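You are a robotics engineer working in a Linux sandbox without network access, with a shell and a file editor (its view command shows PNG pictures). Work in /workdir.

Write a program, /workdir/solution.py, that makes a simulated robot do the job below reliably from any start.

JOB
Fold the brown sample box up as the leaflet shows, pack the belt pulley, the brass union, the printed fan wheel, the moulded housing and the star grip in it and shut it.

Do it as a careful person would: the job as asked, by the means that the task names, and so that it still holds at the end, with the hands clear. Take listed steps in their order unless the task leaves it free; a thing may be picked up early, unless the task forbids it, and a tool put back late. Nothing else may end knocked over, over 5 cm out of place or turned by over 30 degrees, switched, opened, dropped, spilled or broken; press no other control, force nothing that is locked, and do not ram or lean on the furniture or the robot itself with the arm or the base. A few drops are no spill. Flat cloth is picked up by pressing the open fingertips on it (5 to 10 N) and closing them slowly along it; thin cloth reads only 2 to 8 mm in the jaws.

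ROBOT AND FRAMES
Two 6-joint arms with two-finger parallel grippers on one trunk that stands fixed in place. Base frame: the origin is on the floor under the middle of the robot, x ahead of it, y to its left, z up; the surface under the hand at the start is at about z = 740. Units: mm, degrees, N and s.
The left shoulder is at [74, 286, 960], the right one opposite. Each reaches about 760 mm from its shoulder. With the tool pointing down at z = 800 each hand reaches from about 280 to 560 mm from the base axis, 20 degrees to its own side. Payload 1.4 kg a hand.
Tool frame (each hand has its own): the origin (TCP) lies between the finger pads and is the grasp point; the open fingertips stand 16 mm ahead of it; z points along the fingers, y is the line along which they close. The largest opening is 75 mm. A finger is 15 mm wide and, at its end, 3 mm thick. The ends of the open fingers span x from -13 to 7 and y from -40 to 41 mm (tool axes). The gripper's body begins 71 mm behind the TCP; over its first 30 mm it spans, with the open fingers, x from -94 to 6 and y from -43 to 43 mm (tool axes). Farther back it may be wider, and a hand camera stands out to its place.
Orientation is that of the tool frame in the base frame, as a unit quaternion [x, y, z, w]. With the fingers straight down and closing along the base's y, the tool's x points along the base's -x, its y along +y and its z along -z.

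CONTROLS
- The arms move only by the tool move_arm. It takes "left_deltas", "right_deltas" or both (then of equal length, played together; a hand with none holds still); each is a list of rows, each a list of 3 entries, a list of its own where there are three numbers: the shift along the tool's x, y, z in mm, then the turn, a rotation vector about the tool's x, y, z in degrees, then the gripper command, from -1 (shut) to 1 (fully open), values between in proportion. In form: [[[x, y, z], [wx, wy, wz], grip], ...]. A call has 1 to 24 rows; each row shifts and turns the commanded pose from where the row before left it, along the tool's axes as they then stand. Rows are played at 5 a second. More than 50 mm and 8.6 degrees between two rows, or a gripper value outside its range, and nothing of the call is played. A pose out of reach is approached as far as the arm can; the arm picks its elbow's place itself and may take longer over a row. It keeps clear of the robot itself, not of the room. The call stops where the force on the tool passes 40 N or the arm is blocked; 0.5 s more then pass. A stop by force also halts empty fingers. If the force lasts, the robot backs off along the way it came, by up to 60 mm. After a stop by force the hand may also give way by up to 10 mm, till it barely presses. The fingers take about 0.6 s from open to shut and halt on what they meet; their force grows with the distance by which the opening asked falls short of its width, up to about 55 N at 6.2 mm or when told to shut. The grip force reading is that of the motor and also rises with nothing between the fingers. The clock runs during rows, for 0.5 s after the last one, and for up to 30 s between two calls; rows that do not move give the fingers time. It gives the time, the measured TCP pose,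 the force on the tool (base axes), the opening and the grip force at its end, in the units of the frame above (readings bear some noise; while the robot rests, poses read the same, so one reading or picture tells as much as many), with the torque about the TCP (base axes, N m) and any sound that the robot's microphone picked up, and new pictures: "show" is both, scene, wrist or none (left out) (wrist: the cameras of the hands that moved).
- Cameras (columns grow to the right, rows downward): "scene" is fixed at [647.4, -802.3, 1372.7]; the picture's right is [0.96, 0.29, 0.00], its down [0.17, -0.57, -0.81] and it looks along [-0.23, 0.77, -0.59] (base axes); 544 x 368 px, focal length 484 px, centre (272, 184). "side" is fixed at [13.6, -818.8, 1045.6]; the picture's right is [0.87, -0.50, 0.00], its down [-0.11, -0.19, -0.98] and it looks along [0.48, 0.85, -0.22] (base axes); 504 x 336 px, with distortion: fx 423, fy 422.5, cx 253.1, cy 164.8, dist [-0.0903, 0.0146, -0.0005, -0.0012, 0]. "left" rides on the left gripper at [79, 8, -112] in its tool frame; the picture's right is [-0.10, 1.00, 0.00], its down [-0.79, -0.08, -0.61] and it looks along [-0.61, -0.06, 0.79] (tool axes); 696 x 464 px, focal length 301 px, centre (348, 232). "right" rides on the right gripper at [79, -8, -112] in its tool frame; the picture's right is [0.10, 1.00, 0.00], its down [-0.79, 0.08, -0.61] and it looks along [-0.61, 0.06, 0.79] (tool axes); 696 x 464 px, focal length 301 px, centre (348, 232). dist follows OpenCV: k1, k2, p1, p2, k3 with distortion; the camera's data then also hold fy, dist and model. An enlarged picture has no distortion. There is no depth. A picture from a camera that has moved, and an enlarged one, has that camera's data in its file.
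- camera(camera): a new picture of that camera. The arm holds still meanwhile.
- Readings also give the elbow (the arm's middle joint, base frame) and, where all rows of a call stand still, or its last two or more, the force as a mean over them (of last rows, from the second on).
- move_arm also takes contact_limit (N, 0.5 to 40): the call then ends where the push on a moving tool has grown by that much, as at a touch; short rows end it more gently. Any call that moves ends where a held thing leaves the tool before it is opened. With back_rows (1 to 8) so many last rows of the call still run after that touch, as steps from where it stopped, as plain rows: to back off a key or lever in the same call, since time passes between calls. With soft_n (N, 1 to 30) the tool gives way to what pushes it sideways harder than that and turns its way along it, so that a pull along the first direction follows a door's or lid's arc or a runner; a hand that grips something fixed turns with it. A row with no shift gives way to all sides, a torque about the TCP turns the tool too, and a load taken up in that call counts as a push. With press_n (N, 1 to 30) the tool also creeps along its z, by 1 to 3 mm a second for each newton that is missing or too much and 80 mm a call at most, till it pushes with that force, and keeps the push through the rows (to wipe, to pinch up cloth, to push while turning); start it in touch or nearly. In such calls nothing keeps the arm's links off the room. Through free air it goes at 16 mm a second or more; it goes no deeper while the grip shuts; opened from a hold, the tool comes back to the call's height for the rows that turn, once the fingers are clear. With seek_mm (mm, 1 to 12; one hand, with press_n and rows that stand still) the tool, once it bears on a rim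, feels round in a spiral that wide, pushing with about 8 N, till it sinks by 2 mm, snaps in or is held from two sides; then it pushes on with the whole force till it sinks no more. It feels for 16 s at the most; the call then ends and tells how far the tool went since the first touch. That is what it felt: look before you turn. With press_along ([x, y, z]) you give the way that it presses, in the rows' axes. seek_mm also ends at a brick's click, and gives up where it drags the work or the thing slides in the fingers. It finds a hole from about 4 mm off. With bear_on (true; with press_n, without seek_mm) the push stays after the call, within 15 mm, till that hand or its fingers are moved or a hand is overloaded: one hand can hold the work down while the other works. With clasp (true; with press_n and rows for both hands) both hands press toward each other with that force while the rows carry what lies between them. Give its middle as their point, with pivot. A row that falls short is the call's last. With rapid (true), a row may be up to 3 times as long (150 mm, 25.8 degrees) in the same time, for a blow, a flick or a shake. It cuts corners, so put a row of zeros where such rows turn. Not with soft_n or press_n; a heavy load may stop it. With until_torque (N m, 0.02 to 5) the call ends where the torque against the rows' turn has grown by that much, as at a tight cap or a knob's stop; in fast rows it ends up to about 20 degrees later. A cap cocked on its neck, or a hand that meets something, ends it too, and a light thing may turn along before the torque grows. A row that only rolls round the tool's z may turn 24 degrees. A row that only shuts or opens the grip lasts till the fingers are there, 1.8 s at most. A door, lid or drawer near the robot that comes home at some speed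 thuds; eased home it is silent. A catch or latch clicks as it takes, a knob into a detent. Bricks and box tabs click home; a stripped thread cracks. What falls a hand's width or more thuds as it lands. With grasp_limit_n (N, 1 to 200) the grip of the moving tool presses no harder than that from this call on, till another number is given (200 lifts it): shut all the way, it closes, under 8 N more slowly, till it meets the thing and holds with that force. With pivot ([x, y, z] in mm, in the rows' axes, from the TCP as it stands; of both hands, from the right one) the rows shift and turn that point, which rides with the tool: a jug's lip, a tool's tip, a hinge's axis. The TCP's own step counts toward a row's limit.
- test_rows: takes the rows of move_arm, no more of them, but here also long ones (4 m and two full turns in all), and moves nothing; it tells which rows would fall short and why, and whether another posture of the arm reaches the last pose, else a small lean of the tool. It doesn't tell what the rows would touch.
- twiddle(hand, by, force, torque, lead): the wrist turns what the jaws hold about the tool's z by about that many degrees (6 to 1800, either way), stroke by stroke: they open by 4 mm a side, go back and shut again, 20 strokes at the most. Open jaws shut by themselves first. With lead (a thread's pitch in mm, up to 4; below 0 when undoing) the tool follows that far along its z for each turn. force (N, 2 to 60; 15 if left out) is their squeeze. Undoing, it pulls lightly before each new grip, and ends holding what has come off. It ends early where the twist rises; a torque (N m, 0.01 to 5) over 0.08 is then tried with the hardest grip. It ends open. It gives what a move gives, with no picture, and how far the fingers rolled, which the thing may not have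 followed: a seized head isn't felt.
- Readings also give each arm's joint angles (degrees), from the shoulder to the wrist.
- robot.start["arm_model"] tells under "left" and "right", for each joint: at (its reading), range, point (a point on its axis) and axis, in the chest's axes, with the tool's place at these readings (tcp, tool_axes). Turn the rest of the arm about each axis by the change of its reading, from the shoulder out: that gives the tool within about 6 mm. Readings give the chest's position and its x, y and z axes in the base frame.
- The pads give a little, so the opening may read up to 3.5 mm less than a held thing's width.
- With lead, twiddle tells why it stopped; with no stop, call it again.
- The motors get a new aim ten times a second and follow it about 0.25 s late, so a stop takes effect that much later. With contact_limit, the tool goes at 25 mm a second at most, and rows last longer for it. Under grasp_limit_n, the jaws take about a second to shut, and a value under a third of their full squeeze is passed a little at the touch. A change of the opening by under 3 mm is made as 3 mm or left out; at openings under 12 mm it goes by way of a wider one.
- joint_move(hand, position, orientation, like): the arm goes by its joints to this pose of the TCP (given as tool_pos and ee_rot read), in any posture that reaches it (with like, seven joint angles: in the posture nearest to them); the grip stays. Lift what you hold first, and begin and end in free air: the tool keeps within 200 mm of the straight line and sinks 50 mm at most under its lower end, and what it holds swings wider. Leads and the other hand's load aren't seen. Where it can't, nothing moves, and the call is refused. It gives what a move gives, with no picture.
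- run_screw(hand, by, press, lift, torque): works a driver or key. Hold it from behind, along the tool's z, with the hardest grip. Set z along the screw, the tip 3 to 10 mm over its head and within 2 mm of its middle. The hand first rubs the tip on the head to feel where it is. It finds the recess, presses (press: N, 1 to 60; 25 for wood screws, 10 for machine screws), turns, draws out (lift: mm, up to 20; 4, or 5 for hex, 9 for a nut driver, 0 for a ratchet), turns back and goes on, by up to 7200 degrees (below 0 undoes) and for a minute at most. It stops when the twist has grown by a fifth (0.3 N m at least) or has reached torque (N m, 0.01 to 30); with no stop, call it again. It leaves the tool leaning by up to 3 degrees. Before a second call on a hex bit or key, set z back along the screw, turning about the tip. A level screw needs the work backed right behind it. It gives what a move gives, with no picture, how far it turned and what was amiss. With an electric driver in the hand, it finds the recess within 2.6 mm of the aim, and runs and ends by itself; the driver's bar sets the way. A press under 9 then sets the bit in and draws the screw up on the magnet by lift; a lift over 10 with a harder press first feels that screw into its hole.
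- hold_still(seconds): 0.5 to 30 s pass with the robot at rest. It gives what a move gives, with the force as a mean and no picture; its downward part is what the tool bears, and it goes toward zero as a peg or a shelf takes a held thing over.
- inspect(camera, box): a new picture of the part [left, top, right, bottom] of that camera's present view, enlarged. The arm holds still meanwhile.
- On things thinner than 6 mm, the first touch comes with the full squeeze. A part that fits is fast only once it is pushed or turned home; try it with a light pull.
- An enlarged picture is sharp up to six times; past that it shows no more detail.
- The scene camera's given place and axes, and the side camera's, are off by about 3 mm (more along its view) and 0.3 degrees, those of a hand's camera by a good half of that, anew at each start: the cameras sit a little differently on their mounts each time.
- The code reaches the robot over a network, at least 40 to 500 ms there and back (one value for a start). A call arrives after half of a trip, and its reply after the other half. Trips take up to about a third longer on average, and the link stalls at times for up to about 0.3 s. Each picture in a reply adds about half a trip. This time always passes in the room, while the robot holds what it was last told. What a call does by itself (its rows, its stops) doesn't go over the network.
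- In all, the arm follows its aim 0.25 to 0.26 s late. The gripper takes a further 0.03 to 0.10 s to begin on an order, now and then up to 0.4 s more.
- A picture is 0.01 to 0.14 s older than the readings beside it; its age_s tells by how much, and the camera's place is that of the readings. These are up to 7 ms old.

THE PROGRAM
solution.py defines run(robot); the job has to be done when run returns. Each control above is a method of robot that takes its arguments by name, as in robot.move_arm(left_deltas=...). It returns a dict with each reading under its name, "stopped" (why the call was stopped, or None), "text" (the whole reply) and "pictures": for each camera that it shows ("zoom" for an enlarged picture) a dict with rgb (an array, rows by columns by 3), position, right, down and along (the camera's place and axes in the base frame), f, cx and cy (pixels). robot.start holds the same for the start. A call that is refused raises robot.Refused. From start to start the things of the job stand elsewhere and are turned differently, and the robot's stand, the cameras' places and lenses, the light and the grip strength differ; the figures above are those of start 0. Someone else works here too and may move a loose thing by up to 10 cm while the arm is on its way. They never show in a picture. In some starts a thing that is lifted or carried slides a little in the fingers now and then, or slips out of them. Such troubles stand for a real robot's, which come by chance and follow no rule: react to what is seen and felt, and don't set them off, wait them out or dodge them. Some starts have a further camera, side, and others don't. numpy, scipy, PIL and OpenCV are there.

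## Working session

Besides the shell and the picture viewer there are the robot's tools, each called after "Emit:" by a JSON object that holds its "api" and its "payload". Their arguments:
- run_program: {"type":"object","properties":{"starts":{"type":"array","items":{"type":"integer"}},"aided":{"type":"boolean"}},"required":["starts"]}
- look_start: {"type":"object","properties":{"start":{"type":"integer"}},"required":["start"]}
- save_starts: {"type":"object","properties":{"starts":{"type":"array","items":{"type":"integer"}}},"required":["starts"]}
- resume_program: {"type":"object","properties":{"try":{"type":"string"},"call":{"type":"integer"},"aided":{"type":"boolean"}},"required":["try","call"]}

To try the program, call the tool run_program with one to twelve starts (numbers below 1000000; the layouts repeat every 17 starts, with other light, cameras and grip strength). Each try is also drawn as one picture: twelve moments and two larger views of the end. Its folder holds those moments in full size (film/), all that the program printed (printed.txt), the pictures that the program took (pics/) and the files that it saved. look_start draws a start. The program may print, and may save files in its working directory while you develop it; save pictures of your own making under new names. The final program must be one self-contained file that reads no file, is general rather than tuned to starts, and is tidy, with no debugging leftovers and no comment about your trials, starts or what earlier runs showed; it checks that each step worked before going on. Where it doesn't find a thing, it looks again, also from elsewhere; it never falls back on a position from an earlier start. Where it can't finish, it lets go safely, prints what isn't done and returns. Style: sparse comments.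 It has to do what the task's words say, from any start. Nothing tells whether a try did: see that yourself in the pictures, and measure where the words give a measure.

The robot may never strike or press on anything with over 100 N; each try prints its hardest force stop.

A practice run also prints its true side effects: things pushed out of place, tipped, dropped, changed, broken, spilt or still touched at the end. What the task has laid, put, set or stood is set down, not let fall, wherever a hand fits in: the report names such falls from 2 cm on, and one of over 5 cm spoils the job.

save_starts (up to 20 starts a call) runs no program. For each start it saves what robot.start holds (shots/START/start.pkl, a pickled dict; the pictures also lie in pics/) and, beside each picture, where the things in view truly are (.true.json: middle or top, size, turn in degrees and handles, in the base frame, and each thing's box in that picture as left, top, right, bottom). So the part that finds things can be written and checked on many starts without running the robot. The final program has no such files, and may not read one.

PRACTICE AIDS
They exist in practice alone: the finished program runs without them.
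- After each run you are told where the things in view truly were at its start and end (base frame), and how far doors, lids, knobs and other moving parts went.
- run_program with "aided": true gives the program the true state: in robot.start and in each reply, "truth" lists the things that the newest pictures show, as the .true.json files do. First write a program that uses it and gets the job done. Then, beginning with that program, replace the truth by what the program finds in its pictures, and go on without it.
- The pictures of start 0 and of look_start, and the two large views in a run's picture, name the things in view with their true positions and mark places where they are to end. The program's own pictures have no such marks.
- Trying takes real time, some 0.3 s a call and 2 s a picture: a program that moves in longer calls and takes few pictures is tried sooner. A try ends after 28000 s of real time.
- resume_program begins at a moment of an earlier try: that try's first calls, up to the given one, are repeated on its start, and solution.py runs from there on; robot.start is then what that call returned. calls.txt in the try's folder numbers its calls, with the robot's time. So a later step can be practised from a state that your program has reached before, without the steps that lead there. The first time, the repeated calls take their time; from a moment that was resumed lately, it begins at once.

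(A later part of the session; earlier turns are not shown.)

Emit:
{"api": "run_program", "payload": {"starts": [1706,1708,1709,1710,1712,1715,1700,1707,1701,1702,1714,1711], "aided": false}}

```text
start 1706: the program ran to its end; ended at 847 s after 267 calls; force stops 0; side effects: none; picture: runs/074_start1706/film.png
truly, at the start (base frame, mm): brown sample box middle [473.0, 77.0, 741.0], turned -85.0 degrees; belt pulley middle [316.0, 365.0, 748.0], turned -71.0 degrees; brown sample box inside top [475.0, 78.0, 743.0], turned -85.0 degrees; brass union middle [428.0, 376.0, 749.0], turned 1.0 degrees; printed fan wheel middle [335.0, -113.0, 749.0], turned -101.0 degrees; moulded housing middle [439.0, -145.0, 748.0], turned 111.0 degrees; star grip middle [401.0, -229.0, 749.0], turned -103.0 degrees; brown sample box right front ear middle [390.0, -45.0, 741.0], turned to -0.0 degrees (shut 90.0, open 0.0); brown sample box inner wall middle [331.0, 64.0, 741.0], turned to 0.0 degrees (shut 90.0, open 0.0); brown sample box wall top middle [356.0, 66.0, 741.0], turned to -0.0 degrees (shut 90.0, open 0.0); brown sample box left front ear middle [368.0, 182.0, 741.0], turned to -0.0 degrees (shut 90.0, open 0.0); brown sample box front wall middle [382.0, 69.0, 741.0], turned to -0.0 degrees (shut 90.0, open 0.0); brown sample box left side middle [462.0, 191.0, 741.0], turned to 0.0 degrees (shut 90.0, open 0.0); brown sample box right side middle [484.0, -36.0, 741.0], turned to 0.0 degrees (shut 90.0, open 0.0); brown sample box left back ear middle [553.0, 199.0, 741.0], turned to 0.0 degrees (shut 90.0, open 0.0); brown sample box right back ear middle [575.0, -27.0, 741.0], turned to 0.0 degrees (shut 90.0, open 0.0)
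truly, at the end (base frame, mm): brown sample box middle [328.0, -4.0, 741.0], turned -90.0 degrees; belt pulley middle [303.0, 49.0, 751.0], turned 134.0 degrees; brown sample box inside top [330.0, -4.0, 743.0], turned -90.0 degrees; printed fan wheel middle [307.0, -53.0, 752.0], turned 15.0 degrees; moulded housing middle [306.0, -4.0, 751.0], turned -90.0 degrees; star grip middle [356.0, -31.0, 752.0], turned 72.0 degrees; brown sample box right side middle [329.0, -95.0, 764.0], turned to 91.1 degrees (shut 90.0, open 0.0); brown sample box left side middle [328.0, 87.0, 764.0], turned to 90.7 degrees (shut 90.0, open 0.0); brown sample box right lid wing middle [333.0, -89.0, 769.0], turned to 98.0 degrees (shut 90.0, open 0.0); brown sample box left lid wing middle [332.0, 79.0, 770.0], turned to 102.9 degrees (shut 90.0, open 0.0); brown sample box right front ear middle [263.0, -67.0, 763.0], turned to 89.6 degrees (shut 90.0, open 0.0); brown sample box left front ear middle [262.0, 58.0, 764.0], turned to 89.6 degrees (shut 90.0, open 0.0); brown sample box left back ear middle [394.0, 62.0, 764.0], turned to 89.4 degrees (shut 90.0, open 0.0); brown sample box right back ear middle [395.0, -69.0, 763.0], turned to 89.4 degrees (shut 90.0, open 0.0); brown sample box wall top middle [262.0, -4.0, 787.0], turned to 85.6 degrees (shut 90.0, open 0.0); brown sample box lid middle [335.0, -4.0, 786.0], turned to 93.1 degrees (shut 90.0, open 0.0)
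truly, parts that move: brown sample box right front ear turns from 90 (shut) to 0 (open) degrees: -0 at the start, -3.5 to 112.5 on the way, 89.6 at the end; brown sample box inner wall turns from 90 (shut) to 0 (open) degrees: 0 at the start, 0 to 107.7 on the way, 93.5 at the end; brown sample box wall top turns from 90 (shut) to 0 (open) degrees: -0 at the start, -0 to 96.1 on the way, 85.6 at the end; brown sample box left front ear turns from 90 (shut) to 0 (open) degrees: -0 at the start, -3.1 to 116 on the way, 89.6 at the end; brown sample box front wall turns from 90 (shut) to 0 (open) degrees: -0 at the start, -0.1 to 90.7 on the way, 89.4 at the end; brown sample box left side turns from 90 (shut) to 0 (open) degrees: 0 at the start, -0.1 to 136.1 on the way, 90.7 at the end; brown sample box right side turns from 90 (shut) to 0 (open) degrees: 0 at the start, -0.1 to 136.2 on the way, 91.1 at the end; brown sample box left back ear turns from 90 (shut) to 0 (open) degrees: 0 at the start, -3.1 to 171.5 on the way, 89.4 at the end
The box is folded, packed and shut.

start 1708: the program ran to its end; ended at 979 s after 366 calls; force stops 0; side effects: none; picture: runs/074_start1708/film.png
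truly, at the start (base frame, mm): brown sample box middle [392.0, -5.0, 741.0], turned -97.0 degrees; belt pulley middle [305.0, 289.0, 748.0], turned -92.0 degrees; brown sample box inside top [394.0, -6.0, 743.0], turned -97.0 degrees; brass union middle [390.0, 301.0, 749.0], turned -5.0 degrees; printed fan wheel middle [242.0, -178.0, 749.0], turned -111.0 degrees; moulded housing middle [408.0, -207.0, 748.0], turned 101.0 degrees; star grip middle [349.0, -298.0, 749.0], turned -94.0 degrees; brown sample box left front ear middle [313.0, 120.0, 741.0], turned to -0.0 degrees (shut 90.0, open 0.0); brown sample box right side middle [378.0, -119.0, 741.0], turned to 0.0 degrees (shut 90.0, open 0.0); brown sample box left side middle [407.0, 108.0, 741.0], turned to 0.0 degrees (shut 90.0, open 0.0); brown sample box front wall middle [301.0, 6.0, 741.0], turned to -0.0 degrees (shut 90.0, open 0.0); brown sample box wall top middle [276.0, 9.0, 741.0], turned to -0.0 degrees (shut 90.0, open 0.0); brown sample box right back ear middle [468.0, -130.0, 741.0], turned to 0.0 degrees (shut 90.0, open 0.0); brown sample box inner wall middle [250.0, 13.0, 741.0], turned to 0.0 degrees (shut 90.0, open 0.0); brown sample box right front ear middle [284.0, -107.0, 741.0], turned to -0.0 degrees (shut 90.0, open 0.0); brown sample box left back ear middle [497.0, 96.0, 741.0], turned to 0.0 degrees (shut 90.0, open 0.0)
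truly, at the end (base frame, mm): brown sample box middle [356.0, -13.0, 741.0], turned -88.0 degrees; belt pulley middle [331.0, 40.0, 751.0], turned 114.0 degrees; brown sample box inside top [357.0, -12.0, 743.0], turned -88.0 degrees; brass union middle [381.0, 19.0, 752.0], turned 152.0 degrees; printed fan wheel middle [195.0, -116.0, 749.0], turned -108.0 degrees; moulded housing middle [383.0, -39.0, 751.0], turned -88.0 degrees; star grip middle [332.0, -61.0, 752.0], turned 73.0 degrees; brown sample box right side middle [358.0, -104.0, 764.0], turned to 90.6 degrees (shut 90.0, open 0.0); brown sample box right front ear middle [291.0, -77.0, 764.0], turned to 89.6 degrees (shut 90.0, open 0.0); brown sample box left side middle [353.0, 79.0, 764.0], turned to 89.6 degrees (shut 90.0, open 0.0); brown sample box left front ear middle [288.0, 49.0, 764.0], turned to 89.6 degrees (shut 90.0, open 0.0); brown sample box right back ear middle [424.0, -77.0, 764.0], turned to 88.3 degrees (shut 90.0, open 0.0); brown sample box right lid wing middle [510.0, -98.0, 818.0], turned to 80.5 degrees (shut 90.0, open 0.0); brown sample box wall top middle [290.0, -14.0, 787.0], turned to 83.1 degrees (shut 90.0, open 0.0); brown sample box left back ear middle [420.0, 55.0, 764.0], turned to 89.5 degrees (shut 90.0, open 0.0); brown sample box left lid wing middle [505.0, 80.0, 818.0], turned to 83.9 degrees (shut 90.0, open 0.0)
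truly, parts that move: brown sample box left front ear turns from 90 (shut) to 0 (open) degrees: -0 at the start, -2 to 118.2 on the way, 89.6 at the end; brown sample box right side turns from 90 (shut) to 0 (open) degrees: 0 at the start, -0.1 to 135.7 on the way, 90.6 at the end; brown sample box left side turns from 90 (shut) to 0 (open) degrees: 0 at the start, -0.1 to 135.4 on the way, 89.6 at the end; brown sample box front wall turns from 90 (shut) to 0 (open) degrees: -0 at the start, -0.1 to 90.7 on the way, 89.4 at the end; brown sample box wall top turns from 90 (shut) to 0 (open) degrees: -0 at the start, -0 to 95.6 on the way, 83.1 at the end; brown sample box right back ear turns from 90 (shut) to 0 (open) degrees: 0 at the start, -2.5 to 170.2 on the way, 88.3 at the end; brown sample box inner wall turns from 90 (shut) to 0 (open) degrees: 0 at the start, 0 to 108 on the way, 95.9 at the end; brown sample box right front ear turns from 90 (shut) to 0 (open) degrees: -0 at the start, -2.5 to 113.3 on the way, 89.6 at the end
Gave up: not all parts were found. Not done: pack the parts, shut the lid.

start 1709: the program ran to its end; ended at 822 s after 262 calls; force stops 0; side effects: none; picture: runs/074_start1709/film.png
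truly, at the start (base frame, mm): brown sample box middle [443.0, -13.0, 741.0], turned -117.0 degrees; belt pulley middle [338.0, 215.0, 748.0], turned -118.0 degrees; brown sample box inside top [444.0, -14.0, 743.0], turned -117.0 degrees; brass union middle [473.0, 261.0, 749.0], turned 2.0 degrees; printed fan wheel middle [318.0, -198.0, 749.0], turned -75.0 degrees; moulded housing middle [461.0, -244.0, 748.0], turned 85.0 degrees; star grip middle [395.0, -344.0, 749.0], turned -124.0 degrees; brown sample box inner wall middle [315.0, 51.0, 741.0], turned to 0.0 degrees (shut 90.0, open 0.0); brown sample box wall top middle [338.0, 40.0, 741.0], turned to -0.0 degrees (shut 90.0, open 0.0); brown sample box front wall middle [361.0, 28.0, 741.0], turned to -0.0 degrees (shut 90.0, open 0.0); brown sample box left front ear middle [410.0, 131.0, 741.0], turned to -0.0 degrees (shut 90.0, open 0.0); brown sample box right front ear middle [307.0, -73.0, 741.0], turned to -0.0 degrees (shut 90.0, open 0.0); brown sample box left side middle [494.0, 89.0, 741.0], turned to 0.0 degrees (shut 90.0, open 0.0); brown sample box right side middle [392.0, -115.0, 741.0], turned to 0.0 degrees (shut 90.0, open 0.0); brown sample box back wall middle [525.0, -54.0, 741.0], turned to -0.0 degrees (shut 90.0, open 0.0); brown sample box left back ear middle [576.0, 48.0, 741.0], turned to 0.0 degrees (shut 90.0, open 0.0)
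truly, at the end (base frame, mm): brown sample box middle [343.0, 1.0, 741.0], turned -89.0 degrees; belt pulley middle [317.0, 51.0, 751.0], turned 109.0 degrees; brown sample box inside top [345.0, 1.0, 743.0], turned -89.0 degrees; brass union middle [370.0, 27.0, 752.0], turned -31.0 degrees; printed fan wheel middle [317.0, -53.0, 752.0], turned 78.0 degrees; moulded housing middle [369.0, -26.0, 751.0], turned -89.0 degrees; star grip middle [318.0, 1.0, 752.0], turned 36.0 degrees; brown sample box left side middle [341.0, 93.0, 764.0], turned to 90.3 degrees (shut 90.0, open 0.0); brown sample box right side middle [345.0, -90.0, 764.0], turned to 90.3 degrees (shut 90.0, open 0.0); brown sample box left lid wing middle [346.0, 85.0, 770.0], turned to 103.0 degrees (shut 90.0, open 0.0); brown sample box right lid wing middle [349.0, -83.0, 769.0], turned to 98.7 degrees (shut 90.0, open 0.0); brown sample box right front ear middle [278.0, -63.0, 764.0], turned to 89.6 degrees (shut 90.0, open 0.0); brown sample box left front ear middle [276.0, 63.0, 764.0], turned to 89.6 degrees (shut 90.0, open 0.0); brown sample box left back ear middle [408.0, 69.0, 764.0], turned to 89.4 degrees (shut 90.0, open 0.0); brown sample box right back ear middle [410.0, -63.0, 764.0], turned to 89.4 degrees (shut 90.0, open 0.0); brown sample box wall top middle [277.0, 0.0, 787.0], turned to 86.1 degrees (shut 90.0, open 0.0)
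truly, parts that move: brown sample box inner wall turns from 90 (shut) to 0 (open) degrees: 0 at the start, 0 to 108.6 on the way, 93 at the end; brown sample box wall top turns from 90 (shut) to 0 (open) degrees: -0 at the start, -0.1 to 97.4 on the way, 86.1 at the end; brown sample box front wall turns from 90 (shut) to 0 (open) degrees: -0 at the start, -0.1 to 90.7 on the way, 89.4 at the end; brown sample box left front ear turns from 90 (shut) to 0 (open) degrees: -0 at the start, -2.8 to 117.2 on the way, 89.6 at the end; brown sample box right front ear turns from 90 (shut) to 0 (open) degrees: -0 at the start, -2.6 to 112.9 on the way, 89.6 at the end; brown sample box left side turns from 90 (shut) to 0 (open) degrees: 0 at the start, -0.1 to 135.8 on the way, 90.3 at the end; brown sample box right side turns from 90 (shut) to 0 (open) degrees: 0 at the start, -0.1 to 135.7 on the way, 90.3 at the end; brown sample box back wall turns from 90 (shut) to 0 (open) degrees: -0 at the start, -0.7 to 38.8 on the way, 28 at the end
The box is folded, packed and shut.

start 1710: the program ran to its end; ended at 787 s after 250 calls; force stops 0; side effects: none; picture: runs/074_start1710/film.png
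truly, at the start (base frame, mm): brown sample box middle [326.0, 14.0, 741.0], turned -117.0 degrees; belt pulley middle [267.0, 270.0, 748.0], turned -84.0 degrees; brown sample box inside top [328.0, 13.0, 743.0], turned -117.0 degrees; brass union middle [421.0, 280.0, 749.0], turned -29.0 degrees; printed fan wheel middle [274.0, -223.0, 749.0], turned -80.0 degrees; moulded housing middle [348.0, -210.0, 748.0], turned 78.0 degrees; star grip middle [343.0, -292.0, 749.0], turned -113.0 degrees; brown sample box left front ear middle [295.0, 158.0, 741.0], turned to -0.0 degrees (shut 90.0, open 0.0); brown sample box right back ear middle [355.0, -129.0, 741.0], turned to 0.0 degrees (shut 90.0, open 0.0); brown sample box left side middle [379.0, 115.0, 741.0], turned to 0.0 degrees (shut 90.0, open 0.0); brown sample box front wall middle [245.0, 56.0, 741.0], turned to -0.0 degrees (shut 90.0, open 0.0); brown sample box right lid wing middle [439.0, -162.0, 741.0], turned to 0.0 degrees (shut 90.0, open 0.0); brown sample box wall top middle [222.0, 68.0, 741.0], turned to -0.0 degrees (shut 90.0, open 0.0); brown sample box inner wall middle [199.0, 80.0, 741.0], turned to 0.0 degrees (shut 90.0, open 0.0); brown sample box right side middle [274.0, -88.0, 741.0], turned to 0.0 degrees (shut 90.0, open 0.0); brown sample box left back ear middle [460.0, 73.0, 741.0], turned to 0.0 degrees (shut 90.0, open 0.0)
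truly, at the end (base frame, mm): brown sample box middle [323.0, 3.0, 741.0], turned -90.0 degrees; brown sample box inside top [325.0, 3.0, 743.0], turned -90.0 degrees; brass union middle [350.0, 30.0, 752.0], turned 152.0 degrees; printed fan wheel middle [300.0, -45.0, 752.0], turned 19.0 degrees; moulded housing middle [302.0, 3.0, 751.0], turned -90.0 degrees; star grip middle [351.0, -18.0, 752.0], turned 73.0 degrees; brown sample box right side middle [324.0, -88.0, 764.0], turned to 91.1 degrees (shut 90.0, open 0.0); brown sample box left side middle [323.0, 94.0, 764.0], turned to 90.5 degrees (shut 90.0, open 0.0); brown sample box right lid wing middle [328.0, -81.0, 770.0], turned to 98.3 degrees (shut 90.0, open 0.0); brown sample box left lid wing middle [327.0, 86.0, 770.0], turned to 103.0 degrees (shut 90.0, open 0.0); brown sample box right front ear middle [258.0, -59.0, 763.0], turned to 89.6 degrees (shut 90.0, open 0.0); brown sample box left front ear middle [257.0, 66.0, 764.0], turned to 89.6 degrees (shut 90.0, open 0.0); brown sample box right back ear middle [389.0, -62.0, 763.0], turned to 89.4 degrees (shut 90.0, open 0.0); brown sample box left back ear middle [389.0, 69.0, 764.0], turned to 89.4 degrees (shut 90.0, open 0.0); brown sample box wall top middle [257.0, 3.0, 787.0], turned to 85.7 degrees (shut 90.0, open 0.0); brown sample box lid middle [330.0, 3.0, 786.0], turned to 92.8 degrees (shut 90.0, open 0.0)
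truly, parts that move: brown sample box left front ear turns from 90 (shut) to 0 (open) degrees: -0 at the start, -4.1 to 115.4 on the way, 89.6 at the end; brown sample box right back ear turns from 90 (shut) to 0 (open) degrees: 0 at the start, -4.4 to 168.9 on the way, 89.4 at the end; brown sample box left side turns from 90 (shut) to 0 (open) degrees: 0 at the start, -0.1 to 136.5 on the way, 90.5 at the end; brown sample box front wall turns from 90 (shut) to 0 (open) degrees: -0 at the start, -0.1 to 90.7 on the way, 89.4 at the end; brown sample box right lid wing turns from 90 (shut) to 0 (open) degrees: 0 at the start, 0 to 172 on the way, 98.3 at the end; brown sample box wall top turns from 90 (shut) to 0 (open) degrees: -0 at the start, -0 to 96.2 on the way, 85.7 at the end; brown sample box inner wall turns from 90 (shut) to 0 (open) degrees: 0 at the start, 0 to 109.8 on the way, 93.9 at the end; brown sample box right side turns from 90 (shut) to 0 (open) degrees: 0 at the start, -0.1 to 136.7 on the way, 91.1 at the end
The box is folded, packed and shut.

start 1712: the program ran to its end; ended at 730 s after 247 calls; force stops 0; side effects: none; picture: runs/074_start1712/film.png
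truly, at the start (base frame, mm): brown sample box middle [384.0, 44.0, 741.0], turned -88.0 degrees; belt pulley middle [307.0, 280.0, 748.0], turned -70.0 degrees; brown sample box inside top [385.0, 44.0, 743.0], turned -88.0 degrees; brass union middle [472.0, 298.0, 749.0], turned -17.0 degrees; printed fan wheel middle [322.0, -202.0, 749.0], turned -103.0 degrees; moulded housing middle [426.0, -161.0, 748.0], turned 89.0 degrees; star grip middle [350.0, -282.0, 749.0], turned -93.0 degrees; brown sample box left front ear middle [286.0, 155.0, 741.0], turned to -0.0 degrees (shut 90.0, open 0.0); brown sample box left side middle [380.0, 158.0, 741.0], turned to 0.0 degrees (shut 90.0, open 0.0); brown sample box front wall middle [292.0, 41.0, 741.0], turned to -0.0 degrees (shut 90.0, open 0.0); brown sample box wall top middle [266.0, 40.0, 741.0], turned to -0.0 degrees (shut 90.0, open 0.0); brown sample box right side middle [387.0, -70.0, 741.0], turned to 0.0 degrees (shut 90.0, open 0.0); brown sample box inner wall middle [241.0, 40.0, 741.0], turned to 0.0 degrees (shut 90.0, open 0.0); brown sample box right front ear middle [293.0, -73.0, 741.0], turned to -0.0 degrees (shut 90.0, open 0.0); brown sample box right back ear middle [479.0, -67.0, 741.0], turned to 0.0 degrees (shut 90.0, open 0.0); brown sample box left back ear middle [471.0, 161.0, 741.0], turned to 0.0 degrees (shut 90.0, open 0.0)
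truly, at the end (base frame, mm): brown sample box middle [343.0, 2.0, 741.0], turned -88.0 degrees; belt pulley middle [315.0, 50.0, 751.0], turned 159.0 degrees; brown sample box inside top [344.0, 2.0, 743.0], turned -88.0 degrees; brass union middle [368.0, 31.0, 752.0], turned 153.0 degrees; printed fan wheel middle [322.0, -52.0, 752.0], turned 77.0 degrees; moulded housing middle [321.0, -3.0, 751.0], turned -88.0 degrees; star grip middle [373.0, -23.0, 752.0], turned 74.0 degrees; brown sample box left side middle [340.0, 93.0, 764.0], turned to 90.5 degrees (shut 90.0, open 0.0); brown sample box right side middle [345.0, -90.0, 764.0], turned to 90.3 degrees (shut 90.0, open 0.0); brown sample box left lid wing middle [345.0, 85.0, 770.0], turned to 103.0 degrees (shut 90.0, open 0.0); brown sample box right lid wing middle [349.0, -83.0, 769.0], turned to 98.2 degrees (shut 90.0, open 0.0); brown sample box right front ear middle [279.0, -63.0, 764.0], turned to 89.6 degrees (shut 90.0, open 0.0); brown sample box left front ear middle [275.0, 63.0, 764.0], turned to 89.6 degrees (shut 90.0, open 0.0); brown sample box left back ear middle [407.0, 70.0, 764.0], turned to 89.4 degrees (shut 90.0, open 0.0); brown sample box right back ear middle [410.0, -62.0, 764.0], turned to 89.4 degrees (shut 90.0, open 0.0); brown sample box wall top middle [277.0, 0.0, 787.0], turned to 85.9 degrees (shut 90.0, open 0.0)
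truly, parts that move: brown sample box left front ear turns from 90 (shut) to 0 (open) degrees: -0 at the start, -2.4 to 118.6 on the way, 89.6 at the end; brown sample box left side turns from 90 (shut) to 0 (open) degrees: 0 at the start, -0.1 to 135.6 on the way, 90.5 at the end; brown sample box front wall turns from 90 (shut) to 0 (open) degrees: -0 at the start, -0.1 to 90.7 on the way, 89.4 at the end; brown sample box wall top turns from 90 (shut) to 0 (open) degrees: -0 at the start, -0 to 97.6 on the way, 85.9 at the end; brown sample box right side turns from 90 (shut) to 0 (open) degrees: 0 at the start, -0.1 to 135.8 on the way, 90.3 at the end; brown sample box inner wall turns from 90 (shut) to 0 (open) degrees: 0 at the start, 0 to 109.4 on the way, 93.2 at the end; brown sample box right front ear turns from 90 (shut) to 0 (open) degrees: -0 at the start, -2.7 to 113.2 on the way, 89.6 at the end; brown sample box right back ear turns from 90 (shut) to 0 (open) degrees: 0 at the start, -2.7 to 172 on the way, 89.4 at the end
The box is folded, packed and shut.

start 1715: the program ran to its end; ended at 836 s after 248 calls; force stops 0; side effects: none; picture: runs/074_start1715/film.png
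truly, at the start (base frame, mm): brown sample box middle [355.0, -99.0, 741.0], turned -64.0 degrees; belt pulley middle [289.0, 200.0, 748.0], turned -103.0 degrees; brown sample box inside top [356.0, -99.0, 743.0], turned -64.0 degrees; brass union middle [389.0, 201.0, 749.0], turned -5.0 degrees; printed fan wheel middle [292.0, -302.0, 749.0], turned -95.0 degrees; moulded housing middle [401.0, -298.0, 748.0], turned 101.0 degrees; star grip middle [327.0, -382.0, 749.0], turned -96.0 degrees; brown sample box left side middle [305.0, 3.0, 741.0], turned to 0.0 degrees (shut 90.0, open 0.0); brown sample box left front ear middle [220.0, -38.0, 741.0], turned to -0.0 degrees (shut 90.0, open 0.0); brown sample box left back ear middle [387.0, 43.0, 741.0], turned to 0.0 degrees (shut 90.0, open 0.0); brown sample box front wall middle [272.0, -139.0, 741.0], turned to -0.0 degrees (shut 90.0, open 0.0); brown sample box wall top middle [249.0, -151.0, 741.0], turned to -0.0 degrees (shut 90.0, open 0.0); brown sample box back wall middle [437.0, -59.0, 741.0], turned to -0.0 degrees (shut 90.0, open 0.0); brown sample box inner wall middle [226.0, -162.0, 741.0], turned to 0.0 degrees (shut 90.0, open 0.0); brown sample box left lid wing middle [472.0, 73.0, 741.0], turned to 0.0 degrees (shut 90.0, open 0.0); brown sample box right front ear middle [320.0, -243.0, 741.0], turned to -0.0 degrees (shut 90.0, open 0.0)
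truly, at the end (base frame, mm): brown sample box middle [342.0, -10.0, 741.0], turned -89.0 degrees; belt pulley middle [317.0, 40.0, 751.0], turned 150.0 degrees; brown sample box inside top [343.0, -10.0, 743.0], turned -89.0 degrees; brass union middle [368.0, 15.0, 752.0], turned -150.0 degrees; printed fan wheel middle [318.0, -58.0, 752.0], turned 17.0 degrees; moulded housing middle [318.0, -13.0, 751.0], turned -88.0 degrees; star grip middle [371.0, -36.0, 752.0], turned 111.0 degrees; brown sample box left side middle [340.0, 82.0, 764.0], turned to 89.8 degrees (shut 90.0, open 0.0); brown sample box right side middle [344.0, -101.0, 764.0], turned to 90.4 degrees (shut 90.0, open 0.0); brown sample box left lid wing middle [344.0, 74.0, 770.0], turned to 103.0 degrees (shut 90.0, open 0.0); brown sample box right lid wing middle [348.0, -94.0, 769.0], turned to 97.9 degrees (shut 90.0, open 0.0); brown sample box right front ear middle [277.0, -74.0, 764.0], turned to 89.6 degrees (shut 90.0, open 0.0); brown sample box left front ear middle [274.0, 52.0, 764.0], turned to 89.6 degrees (shut 90.0, open 0.0); brown sample box left back ear middle [406.0, 58.0, 764.0], turned to 89.4 degrees (shut 90.0, open 0.0); brown sample box right back ear middle [409.0, -74.0, 764.0], turned to 89.4 degrees (shut 90.0, open 0.0); brown sample box wall top middle [276.0, -11.0, 787.0], turned to 86.0 degrees (shut 90.0, open 0.0)
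truly, parts that move: brown sample box left side turns from 90 (shut) to 0 (open) degrees: 0 at the start, -0.1 to 135.7 on the way, 89.8 at the end; brown sample box left front ear turns from 90 (shut) to 0 (open) degrees: -0 at the start, -2.5 to 114.3 on the way, 89.6 at the end; brown sample box left back ear turns from 90 (shut) to 0 (open) degrees: 0 at the start, -2.5 to 172 on the way, 89.4 at the end; brown sample box front wall turns from 90 (shut) to 0 (open) degrees: -0 at the start, -0.1 to 90.7 on the way, 89.4 at the end; brown sample box wall top turns from 90 (shut) to 0 (open) degrees: -0 at the start, -0 to 96 on the way, 86 at the end; brown sample box back wall turns from 90 (shut) to 0 (open) degrees: -0 at the start, -0.8 to 38.9 on the way, 29.1 at the end; brown sample box inner wall turns from 90 (shut) to 0 (open) degrees: 0 at the start, 0 to 109 on the way, 93.1 at the end; brown sample box left lid wing turns from 90 (shut) to 0 (open) degrees: 0 at the start, 0 to 172 on the way, 103 at the end
The box is folded, packed and shut.

start 1700: the program ran to its end; ended at 744 s after 249 calls; force stops 0; side effects: none; picture: runs/074_start1700/film.png
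truly, at the start (base frame, mm): brown sample box middle [437.0, -69.0, 741.0], turned -60.0 degrees; belt pulley middle [407.0, 176.0, 748.0], turned -90.0 degrees; brown sample box inside top [439.0, -69.0, 743.0], turned -60.0 degrees; brass union middle [494.0, 211.0, 749.0], turned 12.0 degrees; printed fan wheel middle [370.0, -285.0, 749.0], turned -102.0 degrees; moulded housing middle [478.0, -262.0, 748.0], turned 70.0 degrees; star grip middle [419.0, -346.0, 749.0], turned -110.0 degrees; brown sample box right front ear middle [412.0, -215.0, 741.0], turned to -0.0 degrees (shut 90.0, open 0.0); brown sample box wall top middle [335.0, -128.0, 741.0], turned to -0.0 degrees (shut 90.0, open 0.0); brown sample box inner wall middle [313.0, -140.0, 741.0], turned to 0.0 degrees (shut 90.0, open 0.0); brown sample box front wall middle [357.0, -115.0, 741.0], turned to -0.0 degrees (shut 90.0, open 0.0); brown sample box right side middle [494.0, -169.0, 741.0], turned to 0.0 degrees (shut 90.0, open 0.0); brown sample box left front ear middle [299.0, -17.0, 741.0], turned to -0.0 degrees (shut 90.0, open 0.0); brown sample box right back ear middle [573.0, -123.0, 741.0], turned to 0.0 degrees (shut 90.0, open 0.0); brown sample box back wall middle [517.0, -24.0, 741.0], turned to -0.0 degrees (shut 90.0, open 0.0); brown sample box left side middle [380.0, 30.0, 741.0], turned to 0.0 degrees (shut 90.0, open 0.0)
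truly, at the end (base frame, mm): brown sample box middle [338.0, -7.0, 741.0], turned -91.0 degrees; belt pulley middle [314.0, 46.0, 751.0], turned 147.0 degrees; brown sample box inside top [340.0, -7.0, 743.0], turned -91.0 degrees; brass union middle [366.0, 21.0, 752.0], turned -150.0 degrees; printed fan wheel middle [315.0, -63.0, 752.0], turned 78.0 degrees; moulded housing middle [365.0, -37.0, 751.0], turned -91.0 degrees; star grip middle [316.0, -11.0, 752.0], turned 35.0 degrees; brown sample box right side middle [337.0, -98.0, 764.0], turned to 90.6 degrees (shut 90.0, open 0.0); brown sample box right lid wing middle [341.0, -92.0, 769.0], turned to 97.7 degrees (shut 90.0, open 0.0); brown sample box left side middle [339.0, 85.0, 764.0], turned to 89.4 degrees (shut 90.0, open 0.0); brown sample box left lid wing middle [343.0, 76.0, 770.0], turned to 102.9 degrees (shut 90.0, open 0.0); brown sample box right front ear middle [271.0, -69.0, 764.0], turned to 89.6 degrees (shut 90.0, open 0.0); brown sample box left front ear middle [273.0, 57.0, 764.0], turned to 89.6 degrees (shut 90.0, open 0.0); brown sample box right back ear middle [403.0, -74.0, 764.0], turned to 89.4 degrees (shut 90.0, open 0.0); brown sample box left back ear middle [405.0, 58.0, 764.0], turned to 89.4 degrees (shut 90.0, open 0.0); brown sample box wall top middle [272.0, -6.0, 787.0], turned to 85.7 degrees (shut 90.0, open 0.0)
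truly, parts that move: brown sample box right front ear turns from 90 (shut) to 0 (open) degrees: -0 at the start, -2.8 to 112.6 on the way, 89.6 at the end; brown sample box wall top turns from 90 (shut) to 0 (open) degrees: -0 at the start, -0 to 96.1 on the way, 85.7 at the end; brown sample box inner wall turns from 90 (shut) to 0 (open) degrees: 0 at the start, 0 to 105.7 on the way, 93.3 at the end; brown sample box front wall turns from 90 (shut) to 0 (open) degrees: -0 at the start, -0.1 to 90.7 on the way, 89.4 at the end; brown sample box right side turns from 90 (shut) to 0 (open) degrees: 0 at the start, -0.1 to 135.9 on the way, 90.6 at the end; brown sample box left front ear turns from 90 (shut) to 0 (open) degrees: -0 at the start, -1.5 to 117.4 on the way, 89.6 at the end; brown sample box right back ear turns from 90 (shut) to 0 (open) degrees: 0 at the start, -2.8 to 172 on the way, 89.4 at the end; brown sample box back wall turns from 90 (shut) to 0 (open) degrees: -0 at the start, -0.7 to 39.2 on the way, 30.3 at the end
The box is folded, packed and shut.

start 1707: the program ran to its end; ended at 786 s after 241 calls; force stops 0; side effects: none; picture: runs/074_start1707/film.png
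truly, at the start (base frame, mm): brown sample box middle [347.0, -33.0, 741.0], turned -110.0 degrees; belt pulley middle [299.0, 173.0, 748.0], turned -94.0 degrees; brown sample box inside top [348.0, -34.0, 743.0], turned -110.0 degrees; brass union middle [406.0, 222.0, 749.0], turned 9.0 degrees; printed fan wheel middle [250.0, -296.0, 749.0], turned -75.0 degrees; moulded housing middle [396.0, -290.0, 748.0], turned 62.0 degrees; star grip middle [314.0, -336.0, 749.0], turned -97.0 degrees; brown sample box right back ear middle [394.0, -172.0, 741.0], turned to 0.0 degrees (shut 90.0, open 0.0); brown sample box front wall middle [260.0, -2.0, 741.0], turned to -0.0 degrees (shut 90.0, open 0.0); brown sample box wall top middle [236.0, 6.0, 741.0], turned to -0.0 degrees (shut 90.0, open 0.0); brown sample box right lid wing middle [482.0, -193.0, 741.0], turned to 0.0 degrees (shut 90.0, open 0.0); brown sample box inner wall middle [212.0, 15.0, 741.0], turned to 0.0 degrees (shut 90.0, open 0.0); brown sample box right side middle [308.0, -141.0, 741.0], turned to 0.0 degrees (shut 90.0, open 0.0); brown sample box left front ear middle [296.0, 106.0, 741.0], turned to -0.0 degrees (shut 90.0, open 0.0); brown sample box left side middle [385.0, 74.0, 741.0], turned to 0.0 degrees (shut 90.0, open 0.0); brown sample box right front ear middle [219.0, -109.0, 741.0], turned to -0.0 degrees (shut 90.0, open 0.0)
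truly, at the end (base frame, mm): brown sample box middle [331.0, -5.0, 741.0], turned -91.0 degrees; belt pulley middle [307.0, 39.0, 751.0], turned 139.0 degrees; brown sample box inside top [332.0, -5.0, 743.0], turned -91.0 degrees; brass union middle [358.0, 18.0, 752.0], turned -151.0 degrees; printed fan wheel middle [305.0, -59.0, 752.0], turned 74.0 degrees; moulded housing middle [304.0, -5.0, 751.0], turned 89.0 degrees; star grip middle [359.0, -29.0, 752.0], turned -38.0 degrees; brown sample box right side middle [330.0, -96.0, 764.0], turned to 90.4 degrees (shut 90.0, open 0.0); brown sample box right lid wing middle [334.0, -93.0, 769.0], turned to 88.2 degrees (shut 90.0, open 0.0); brown sample box left side middle [332.0, 86.0, 764.0], turned to 90.7 degrees (shut 90.0, open 0.0); brown sample box right front ear middle [264.0, -67.0, 764.0], turned to 89.6 degrees (shut 90.0, open 0.0); brown sample box left lid wing middle [336.0, 78.0, 770.0], turned to 103.2 degrees (shut 90.0, open 0.0); brown sample box left front ear middle [265.0, 58.0, 764.0], turned to 89.6 degrees (shut 90.0, open 0.0); brown sample box right back ear middle [396.0, -72.0, 764.0], turned to 89.6 degrees (shut 90.0, open 0.0); brown sample box left back ear middle [397.0, 60.0, 764.0], turned to 89.4 degrees (shut 90.0, open 0.0); brown sample box wall top middle [265.0, -4.0, 787.0], turned to 85.9 degrees (shut 90.0, open 0.0)
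truly, parts that move: brown sample box right back ear turns from 90 (shut) to 0 (open) degrees: 0 at the start, -1.9 to 172 on the way, 89.6 at the end; brown sample box front wall turns from 90 (shut) to 0 (open) degrees: -0 at the start, -0.1 to 90.7 on the way, 89.4 at the end; brown sample box wall top turns from 90 (shut) to 0 (open) degrees: -0 at the start, -0 to 97.4 on the way, 85.9 at the end; brown sample box right lid wing turns from 90 (shut) to 0 (open) degrees: 0 at the start, 0 to 169.5 on the way, 88.2 at the end; brown sample box inner wall turns from 90 (shut) to 0 (open) degrees: 0 at the start, 0 to 109.9 on the way, 93.2 at the end; brown sample box right side turns from 90 (shut) to 0 (open) degrees: 0 at the start, -0.1 to 135.3 on the way, 90.4 at the end; brown sample box left front ear turns from 90 (shut) to 0 (open) degrees: -0 at the start, -3.8 to 116.6 on the way, 89.6 at the end; brown sample box left side turns from 90 (shut) to 0 (open) degrees: 0 at the start, -0.1 to 136.4 on the way, 90.7 at the end
The box is folded, packed and shut.

start 1701: the program ran to its end; ended at 787 s after 253 calls; force stops 0; side effects: none; picture: runs/074_start1701/film.png
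truly, at the start (base frame, mm): brown sample box middle [375.0, 113.0, 741.0], turned -85.0 degrees; belt pulley middle [332.0, 293.0, 748.0], turned -83.0 degrees; brown sample box inside top [377.0, 114.0, 743.0], turned -85.0 degrees; brass union middle [472.0, 333.0, 749.0], turned -13.0 degrees; printed fan wheel middle [320.0, -176.0, 749.0], turned -102.0 degrees; moulded housing middle [460.0, -194.0, 748.0], turned 52.0 degrees; star grip middle [368.0, -252.0, 749.0], turned -69.0 degrees; brown sample box left side middle [364.0, 227.0, 741.0], turned to 0.0 degrees (shut 90.0, open 0.0); brown sample box left front ear middle [271.0, 218.0, 741.0], turned to -0.0 degrees (shut 90.0, open 0.0); brown sample box front wall middle [284.0, 105.0, 741.0], turned to -0.0 degrees (shut 90.0, open 0.0); brown sample box wall top middle [258.0, 102.0, 741.0], turned to -0.0 degrees (shut 90.0, open 0.0); brown sample box left back ear middle [455.0, 235.0, 741.0], turned to 0.0 degrees (shut 90.0, open 0.0); brown sample box back wall middle [467.0, 122.0, 741.0], turned to -0.0 degrees (shut 90.0, open 0.0); brown sample box inner wall middle [233.0, 100.0, 741.0], turned to 0.0 degrees (shut 90.0, open 0.0); brown sample box right front ear middle [292.0, -9.0, 741.0], turned to -0.0 degrees (shut 90.0, open 0.0); brown sample box right side middle [386.0, 0.0, 741.0], turned to 0.0 degrees (shut 90.0, open 0.0)
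truly, at the end (base frame, mm): brown sample box middle [345.0, -2.0, 741.0], turned -90.0 degrees; belt pulley middle [322.0, 53.0, 751.0], turned 156.0 degrees; brown sample box inside top [346.0, -2.0, 743.0], turned -90.0 degrees; brass union middle [375.0, 31.0, 752.0], turned 150.0 degrees; printed fan wheel middle [319.0, -53.0, 752.0], turned 15.0 degrees; moulded housing middle [321.0, -3.0, 751.0], turned 90.0 degrees; star grip middle [373.0, -29.0, 752.0], turned 106.0 degrees; brown sample box right side middle [344.0, -93.0, 764.0], turned to 90.5 degrees (shut 90.0, open 0.0); brown sample box right lid wing middle [349.0, -86.0, 768.0], turned to 98.9 degrees (shut 90.0, open 0.0); brown sample box left side middle [345.0, 90.0, 764.0], turned to 89.8 degrees (shut 90.0, open 0.0); brown sample box left lid wing middle [350.0, 81.0, 768.0], turned to 102.9 degrees (shut 90.0, open 0.0); brown sample box right front ear middle [278.0, -64.0, 764.0], turned to 89.6 degrees (shut 90.0, open 0.0); brown sample box left front ear middle [279.0, 62.0, 764.0], turned to 89.6 degrees (shut 90.0, open 0.0); brown sample box right back ear middle [410.0, -68.0, 764.0], turned to 89.4 degrees (shut 90.0, open 0.0); brown sample box left back ear middle [411.0, 64.0, 764.0], turned to 89.4 degrees (shut 90.0, open 0.0); brown sample box wall top middle [279.0, -1.0, 787.0], turned to 85.1 degrees (shut 90.0, open 0.0)
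truly, parts that move: brown sample box left side turns from 90 (shut) to 0 (open) degrees: 0 at the start, -0.1 to 136.1 on the way, 89.8 at the end; brown sample box left front ear turns from 90 (shut) to 0 (open) degrees: -0 at the start, -3.3 to 116.1 on the way, 89.6 at the end; brown sample box front wall turns from 90 (shut) to 0 (open) degrees: -0 at the start, -0.1 to 90.7 on the way, 89.4 at the end; brown sample box wall top turns from 90 (shut) to 0 (open) degrees: -0 at the start, -0 to 96.6 on the way, 85.1 at the end; brown sample box left back ear turns from 90 (shut) to 0 (open) degrees: 0 at the start, -3.3 to 172 on the way, 89.4 at the end; brown sample box back wall turns from 90 (shut) to 0 (open) degrees: -0 at the start, -0.9 to 37.4 on the way, 31.9 at the end; brown sample box inner wall turns from 90 (shut) to 0 (open) degrees: 0 at the start, 0 to 109.6 on the way, 94 at the end; brown sample box right front ear turns from 90 (shut) to 0 (open) degrees: -0 at the start, -3.4 to 112.9 on the way, 89.6 at the end
The box is folded, packed and shut.

start 1702: the program ran to its end; ended at 822 s after 257 calls; force stops 0; side effects: none; picture: runs/074_start1702/film.png
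truly, at the start (base frame, mm): brown sample box middle [339.0, -88.0, 741.0], turned -63.0 degrees; belt pulley middle [302.0, 163.0, 748.0], turned -105.0 degrees; brown sample box inside top [341.0, -87.0, 743.0], turned -63.0 degrees; brass union middle [423.0, 174.0, 749.0], turned 13.0 degrees; printed fan wheel middle [252.0, -282.0, 749.0], turned -109.0 degrees; moulded housing middle [346.0, -291.0, 748.0], turned 84.0 degrees; star grip middle [339.0, -355.0, 749.0], turned -93.0 degrees; brown sample box left side middle [288.0, 14.0, 741.0], turned to 0.0 degrees (shut 90.0, open 0.0); brown sample box right front ear middle [306.0, -232.0, 741.0], turned to -0.0 degrees (shut 90.0, open 0.0); brown sample box left back ear middle [370.0, 55.0, 741.0], turned to 0.0 degrees (shut 90.0, open 0.0); brown sample box left front ear middle [204.0, -28.0, 741.0], turned to -0.0 degrees (shut 90.0, open 0.0); brown sample box right side middle [390.0, -190.0, 741.0], turned to 0.0 degrees (shut 90.0, open 0.0); brown sample box wall top middle [234.0, -140.0, 741.0], turned to -0.0 degrees (shut 90.0, open 0.0); brown sample box front wall middle [257.0, -129.0, 741.0], turned to -0.0 degrees (shut 90.0, open 0.0); brown sample box inner wall middle [211.0, -152.0, 741.0], turned to 0.0 degrees (shut 90.0, open 0.0); brown sample box back wall middle [421.0, -47.0, 741.0], turned to -0.0 degrees (shut 90.0, open 0.0)
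truly, at the end (base frame, mm): brown sample box middle [345.0, -12.0, 741.0], turned -91.0 degrees; belt pulley middle [324.0, 43.0, 751.0], turned 134.0 degrees; brown sample box inside top [347.0, -12.0, 743.0], turned -91.0 degrees; brass union middle [372.0, 17.0, 752.0], turned -31.0 degrees; printed fan wheel middle [319.0, -60.0, 752.0], turned 43.0 degrees; moulded housing middle [319.0, -10.0, 751.0], turned -92.0 degrees; star grip middle [375.0, -32.0, 752.0], turned 36.0 degrees; brown sample box right side middle [343.0, -103.0, 764.0], turned to 91.1 degrees (shut 90.0, open 0.0); brown sample box right lid wing middle [348.0, -96.0, 769.0], turned to 98.7 degrees (shut 90.0, open 0.0); brown sample box left side middle [348.0, 80.0, 764.0], turned to 89.9 degrees (shut 90.0, open 0.0); brown sample box left lid wing middle [352.0, 71.0, 770.0], turned to 103.0 degrees (shut 90.0, open 0.0); brown sample box right front ear middle [278.0, -73.0, 763.0], turned to 89.6 degrees (shut 90.0, open 0.0); brown sample box left front ear middle [281.0, 53.0, 764.0], turned to 89.6 degrees (shut 90.0, open 0.0); brown sample box right back ear middle [410.0, -79.0, 763.0], turned to 89.4 degrees (shut 90.0, open 0.0); brown sample box left back ear middle [413.0, 53.0, 764.0], turned to 89.4 degrees (shut 90.0, open 0.0); brown sample box wall top middle [279.0, -10.0, 787.0], turned to 86.9 degrees (shut 90.0, open 0.0)
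truly, parts that move: brown sample box left side turns from 90 (shut) to 0 (open) degrees: 0 at the start, -0.1 to 136.2 on the way, 89.9 at the end; brown sample box right front ear turns from 90 (shut) to 0 (open) degrees: -0 at the start, -3.1 to 112.6 on the way, 89.6 at the end; brown sample box left back ear turns from 90 (shut) to 0 (open) degrees: 0 at the start, -3.5 to 172 on the way, 89.4 at the end; brown sample box left front ear turns from 90 (shut) to 0 (open) degrees: -0 at the start, -3.5 to 113.3 on the way, 89.6 at the end; brown sample box right side turns from 90 (shut) to 0 (open) degrees: 0 at the start, -0.1 to 136 on the way, 91.1 at the end; brown sample box wall top turns from 90 (shut) to 0 (open) degrees: -0 at the start, -0 to 98 on the way, 86.9 at the end; brown sample box front wall turns from 90 (shut) to 0 (open) degrees: -0 at the start, -0.1 to 90.7 on the way, 89.4 at the end; brown sample box inner wall turns from 90 (shut) to 0 (open) degrees: 0 at the start, 0 to 109.5 on the way, 92.2 at the end
The box is folded, packed and shut.

start 1714: the program ran to its end; ended at 846 s after 260 calls; force stops 0; side effects: none; picture: runs/074_start1714/film.png
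truly, at the start (base frame, mm): brown sample box middle [506.0, -98.0, 741.0], turned -122.0 degrees; belt pulley middle [379.0, 165.0, 748.0], turned -119.0 degrees; brown sample box inside top [507.0, -99.0, 743.0], turned -122.0 degrees; brass union middle [477.0, 191.0, 749.0], turned 0.0 degrees; printed fan wheel middle [402.0, -300.0, 749.0], turned -63.0 degrees; moulded housing middle [479.0, -280.0, 748.0], turned 83.0 degrees; star grip middle [463.0, -336.0, 749.0], turned -94.0 degrees; brown sample box inner wall middle [385.0, -22.0, 741.0], turned to 0.0 degrees (shut 90.0, open 0.0); brown sample box right front ear middle [365.0, -144.0, 741.0], turned to -0.0 degrees (shut 90.0, open 0.0); brown sample box wall top middle [406.0, -35.0, 741.0], turned to -0.0 degrees (shut 90.0, open 0.0); brown sample box right side middle [445.0, -195.0, 741.0], turned to 0.0 degrees (shut 90.0, open 0.0); brown sample box front wall middle [428.0, -49.0, 741.0], turned to -0.0 degrees (shut 90.0, open 0.0); brown sample box left front ear middle [487.0, 48.0, 741.0], turned to -0.0 degrees (shut 90.0, open 0.0); brown sample box right back ear middle [522.0, -243.0, 741.0], turned to 0.0 degrees (shut 90.0, open 0.0); brown sample box left side middle [567.0, -2.0, 741.0], turned to 0.0 degrees (shut 90.0, open 0.0); brown sample box back wall middle [583.0, -147.0, 741.0], turned to -0.0 degrees (shut 90.0, open 0.0)
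truly, at the end (base frame, mm): brown sample box middle [349.0, -5.0, 741.0], turned -91.0 degrees; belt pulley middle [325.0, 45.0, 751.0], turned 123.0 degrees; brown sample box inside top [350.0, -5.0, 743.0], turned -91.0 degrees; brass union middle [377.0, 20.0, 752.0], turned -31.0 degrees; printed fan wheel middle [322.0, -55.0, 752.0], turned 67.0 degrees; moulded housing middle [373.0, -34.0, 751.0], turned -91.0 degrees; star grip middle [326.0, -3.0, 752.0], turned -40.0 degrees; brown sample box left side middle [351.0, 87.0, 764.0], turned to 90.8 degrees (shut 90.0, open 0.0); brown sample box right side middle [347.0, -96.0, 764.0], turned to 90.5 degrees (shut 90.0, open 0.0); brown sample box right lid wing middle [351.0, -89.0, 769.0], turned to 98.7 degrees (shut 90.0, open 0.0); brown sample box left lid wing middle [355.0, 78.0, 769.0], turned to 103.1 degrees (shut 90.0, open 0.0); brown sample box left front ear middle [284.0, 59.0, 764.0], turned to 89.6 degrees (shut 90.0, open 0.0); brown sample box right front ear middle [282.0, -66.0, 764.0], turned to 89.6 degrees (shut 90.0, open 0.0); brown sample box right back ear middle [413.0, -72.0, 764.0], turned to 89.4 degrees (shut 90.0, open 0.0); brown sample box left back ear middle [416.0, 60.0, 764.0], turned to 89.4 degrees (shut 90.0, open 0.0); brown sample box wall top middle [283.0, -3.0, 787.0], turned to 86.2 degrees (shut 90.0, open 0.0)
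truly, parts that move: brown sample box inner wall turns from 90 (shut) to 0 (open) degrees: 0 at the start, 0 to 107.3 on the way, 92.9 at the end; brown sample box right front ear turns from 90 (shut) to 0 (open) degrees: -0 at the start, -2.9 to 113.1 on the way, 89.6 at the end; brown sample box wall top turns from 90 (shut) to 0 (open) degrees: -0 at the start, -0.2 to 96.6 on the way, 86.2 at the end; brown sample box right side turns from 90 (shut) to 0 (open) degrees: 0 at the start, -0.1 to 135.9 on the way, 90.5 at the end; brown sample box front wall turns from 90 (shut) to 0 (open) degrees: -0 at the start, -0.1 to 90.7 on the way, 89.4 at the end; brown sample box left front ear turns from 90 (shut) to 0 (open) degrees: -0 at the start, -2.1 to 116.3 on the way, 89.6 at the end; brown sample box right back ear turns from 90 (shut) to 0 (open) degrees: 0 at the start, -2.9 to 172 on the way, 89.4 at the end; brown sample box left side turns from 90 (shut) to 0 (open) degrees: 0 at the start, -0.1 to 135.4 on the way, 90.8 at the end
The box is folded, packed and shut.

start 1711: the program ran to its end; ended at 923 s after 284 calls; force stops 0; side effects: none; picture: runs/074_start1711/film.png
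truly, at the start (base frame, mm): brown sample box middle [468.0, -31.0, 741.0], turned -125.0 degrees; belt pulley middle [357.0, 247.0, 748.0], turned -105.0 degrees; brown sample box inside top [470.0, -32.0, 743.0], turned -125.0 degrees; brass union middle [495.0, 242.0, 749.0], turned 10.0 degrees; printed fan wheel middle [347.0, -205.0, 749.0], turned -81.0 degrees; moulded housing middle [489.0, -260.0, 748.0], turned 79.0 degrees; star grip middle [414.0, -308.0, 749.0], turned -80.0 degrees; brown sample box inner wall middle [351.0, 50.0, 741.0], turned to 0.0 degrees (shut 90.0, open 0.0); brown sample box wall top middle [372.0, 35.0, 741.0], turned to -0.0 degrees (shut 90.0, open 0.0); brown sample box front wall middle [393.0, 21.0, 741.0], turned to -0.0 degrees (shut 90.0, open 0.0); brown sample box right front ear middle [326.0, -72.0, 741.0], turned to -0.0 degrees (shut 90.0, open 0.0); brown sample box left front ear middle [455.0, 116.0, 741.0], turned to -0.0 degrees (shut 90.0, open 0.0); brown sample box right side middle [404.0, -125.0, 741.0], turned to 0.0 degrees (shut 90.0, open 0.0); brown sample box left side middle [533.0, 63.0, 741.0], turned to 0.0 degrees (shut 90.0, open 0.0); brown sample box back wall middle [544.0, -83.0, 741.0], turned to -0.0 degrees (shut 90.0, open 0.0); brown sample box right back ear middle [479.0, -177.0, 741.0], turned to 0.0 degrees (shut 90.0, open 0.0)
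truly, at the end (base frame, mm): brown sample box middle [352.0, 2.0, 741.0], turned -91.0 degrees; belt pulley middle [329.0, 55.0, 751.0], turned 128.0 degrees; brown sample box inside top [354.0, 1.0, 743.0], turned -91.0 degrees; brass union middle [379.0, 29.0, 752.0], turned -152.0 degrees; printed fan wheel middle [327.0, -47.0, 752.0], turned 68.0 degrees; moulded housing middle [378.0, -27.0, 751.0], turned -92.0 degrees; star grip middle [330.0, 3.0, 752.0], turned 34.0 degrees; brown sample box left side middle [354.0, 93.0, 764.0], turned to 89.9 degrees (shut 90.0, open 0.0); brown sample box left lid wing middle [358.0, 85.0, 770.0], turned to 103.1 degrees (shut 90.0, open 0.0); brown sample box right side middle [350.0, -90.0, 764.0], turned to 90.4 degrees (shut 90.0, open 0.0); brown sample box right lid wing middle [354.0, -83.0, 769.0], turned to 98.4 degrees (shut 90.0, open 0.0); brown sample box left front ear middle [288.0, 66.0, 764.0], turned to 89.6 degrees (shut 90.0, open 0.0); brown sample box right front ear middle [284.0, -60.0, 764.0], turned to 89.6 degrees (shut 90.0, open 0.0); brown sample box left back ear middle [419.0, 66.0, 764.0], turned to 89.4 degrees (shut 90.0, open 0.0); brown sample box right back ear middle [416.0, -66.0, 764.0], turned to 89.4 degrees (shut 90.0, open 0.0); brown sample box wall top middle [286.0, 3.0, 787.0], turned to 86.4 degrees (shut 90.0, open 0.0)
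truly, parts that move: brown sample box inner wall turns from 90 (shut) to 0 (open) degrees: 0 at the start, -0.3 to 110.1 on the way, 92.6 at the end; brown sample box wall top turns from 90 (shut) to 0 (open) degrees: -0 at the start, -0.5 to 97.5 on the way, 86.4 at the end; brown sample box front wall turns from 90 (shut) to 0 (open) degrees: -0 at the start, -0.1 to 90.7 on the way, 89.4 at the end; brown sample box right front ear turns from 90 (shut) to 0 (open) degrees: -0 at the start, -3.1 to 112.9 on the way, 89.6 at the end; brown sample box left front ear turns from 90 (shut) to 0 (open) degrees: -0 at the start, -1.9 to 117.2 on the way, 89.6 at the end; brown sample box right side turns from 90 (shut) to 0 (open) degrees: 0 at the start, 0 to 136 on the way, 90.4 at the end; brown sample box left side turns from 90 (shut) to 0 (open) degrees: 0 at the start, -0.1 to 135.3 on the way, 89.9 at the end; brown sample box back wall turns from 90 (shut) to 0 (open) degrees: -0 at the start, -0.8 to 39.9 on the way, 28.5 at the end
The box is folded, packed and shut.
```

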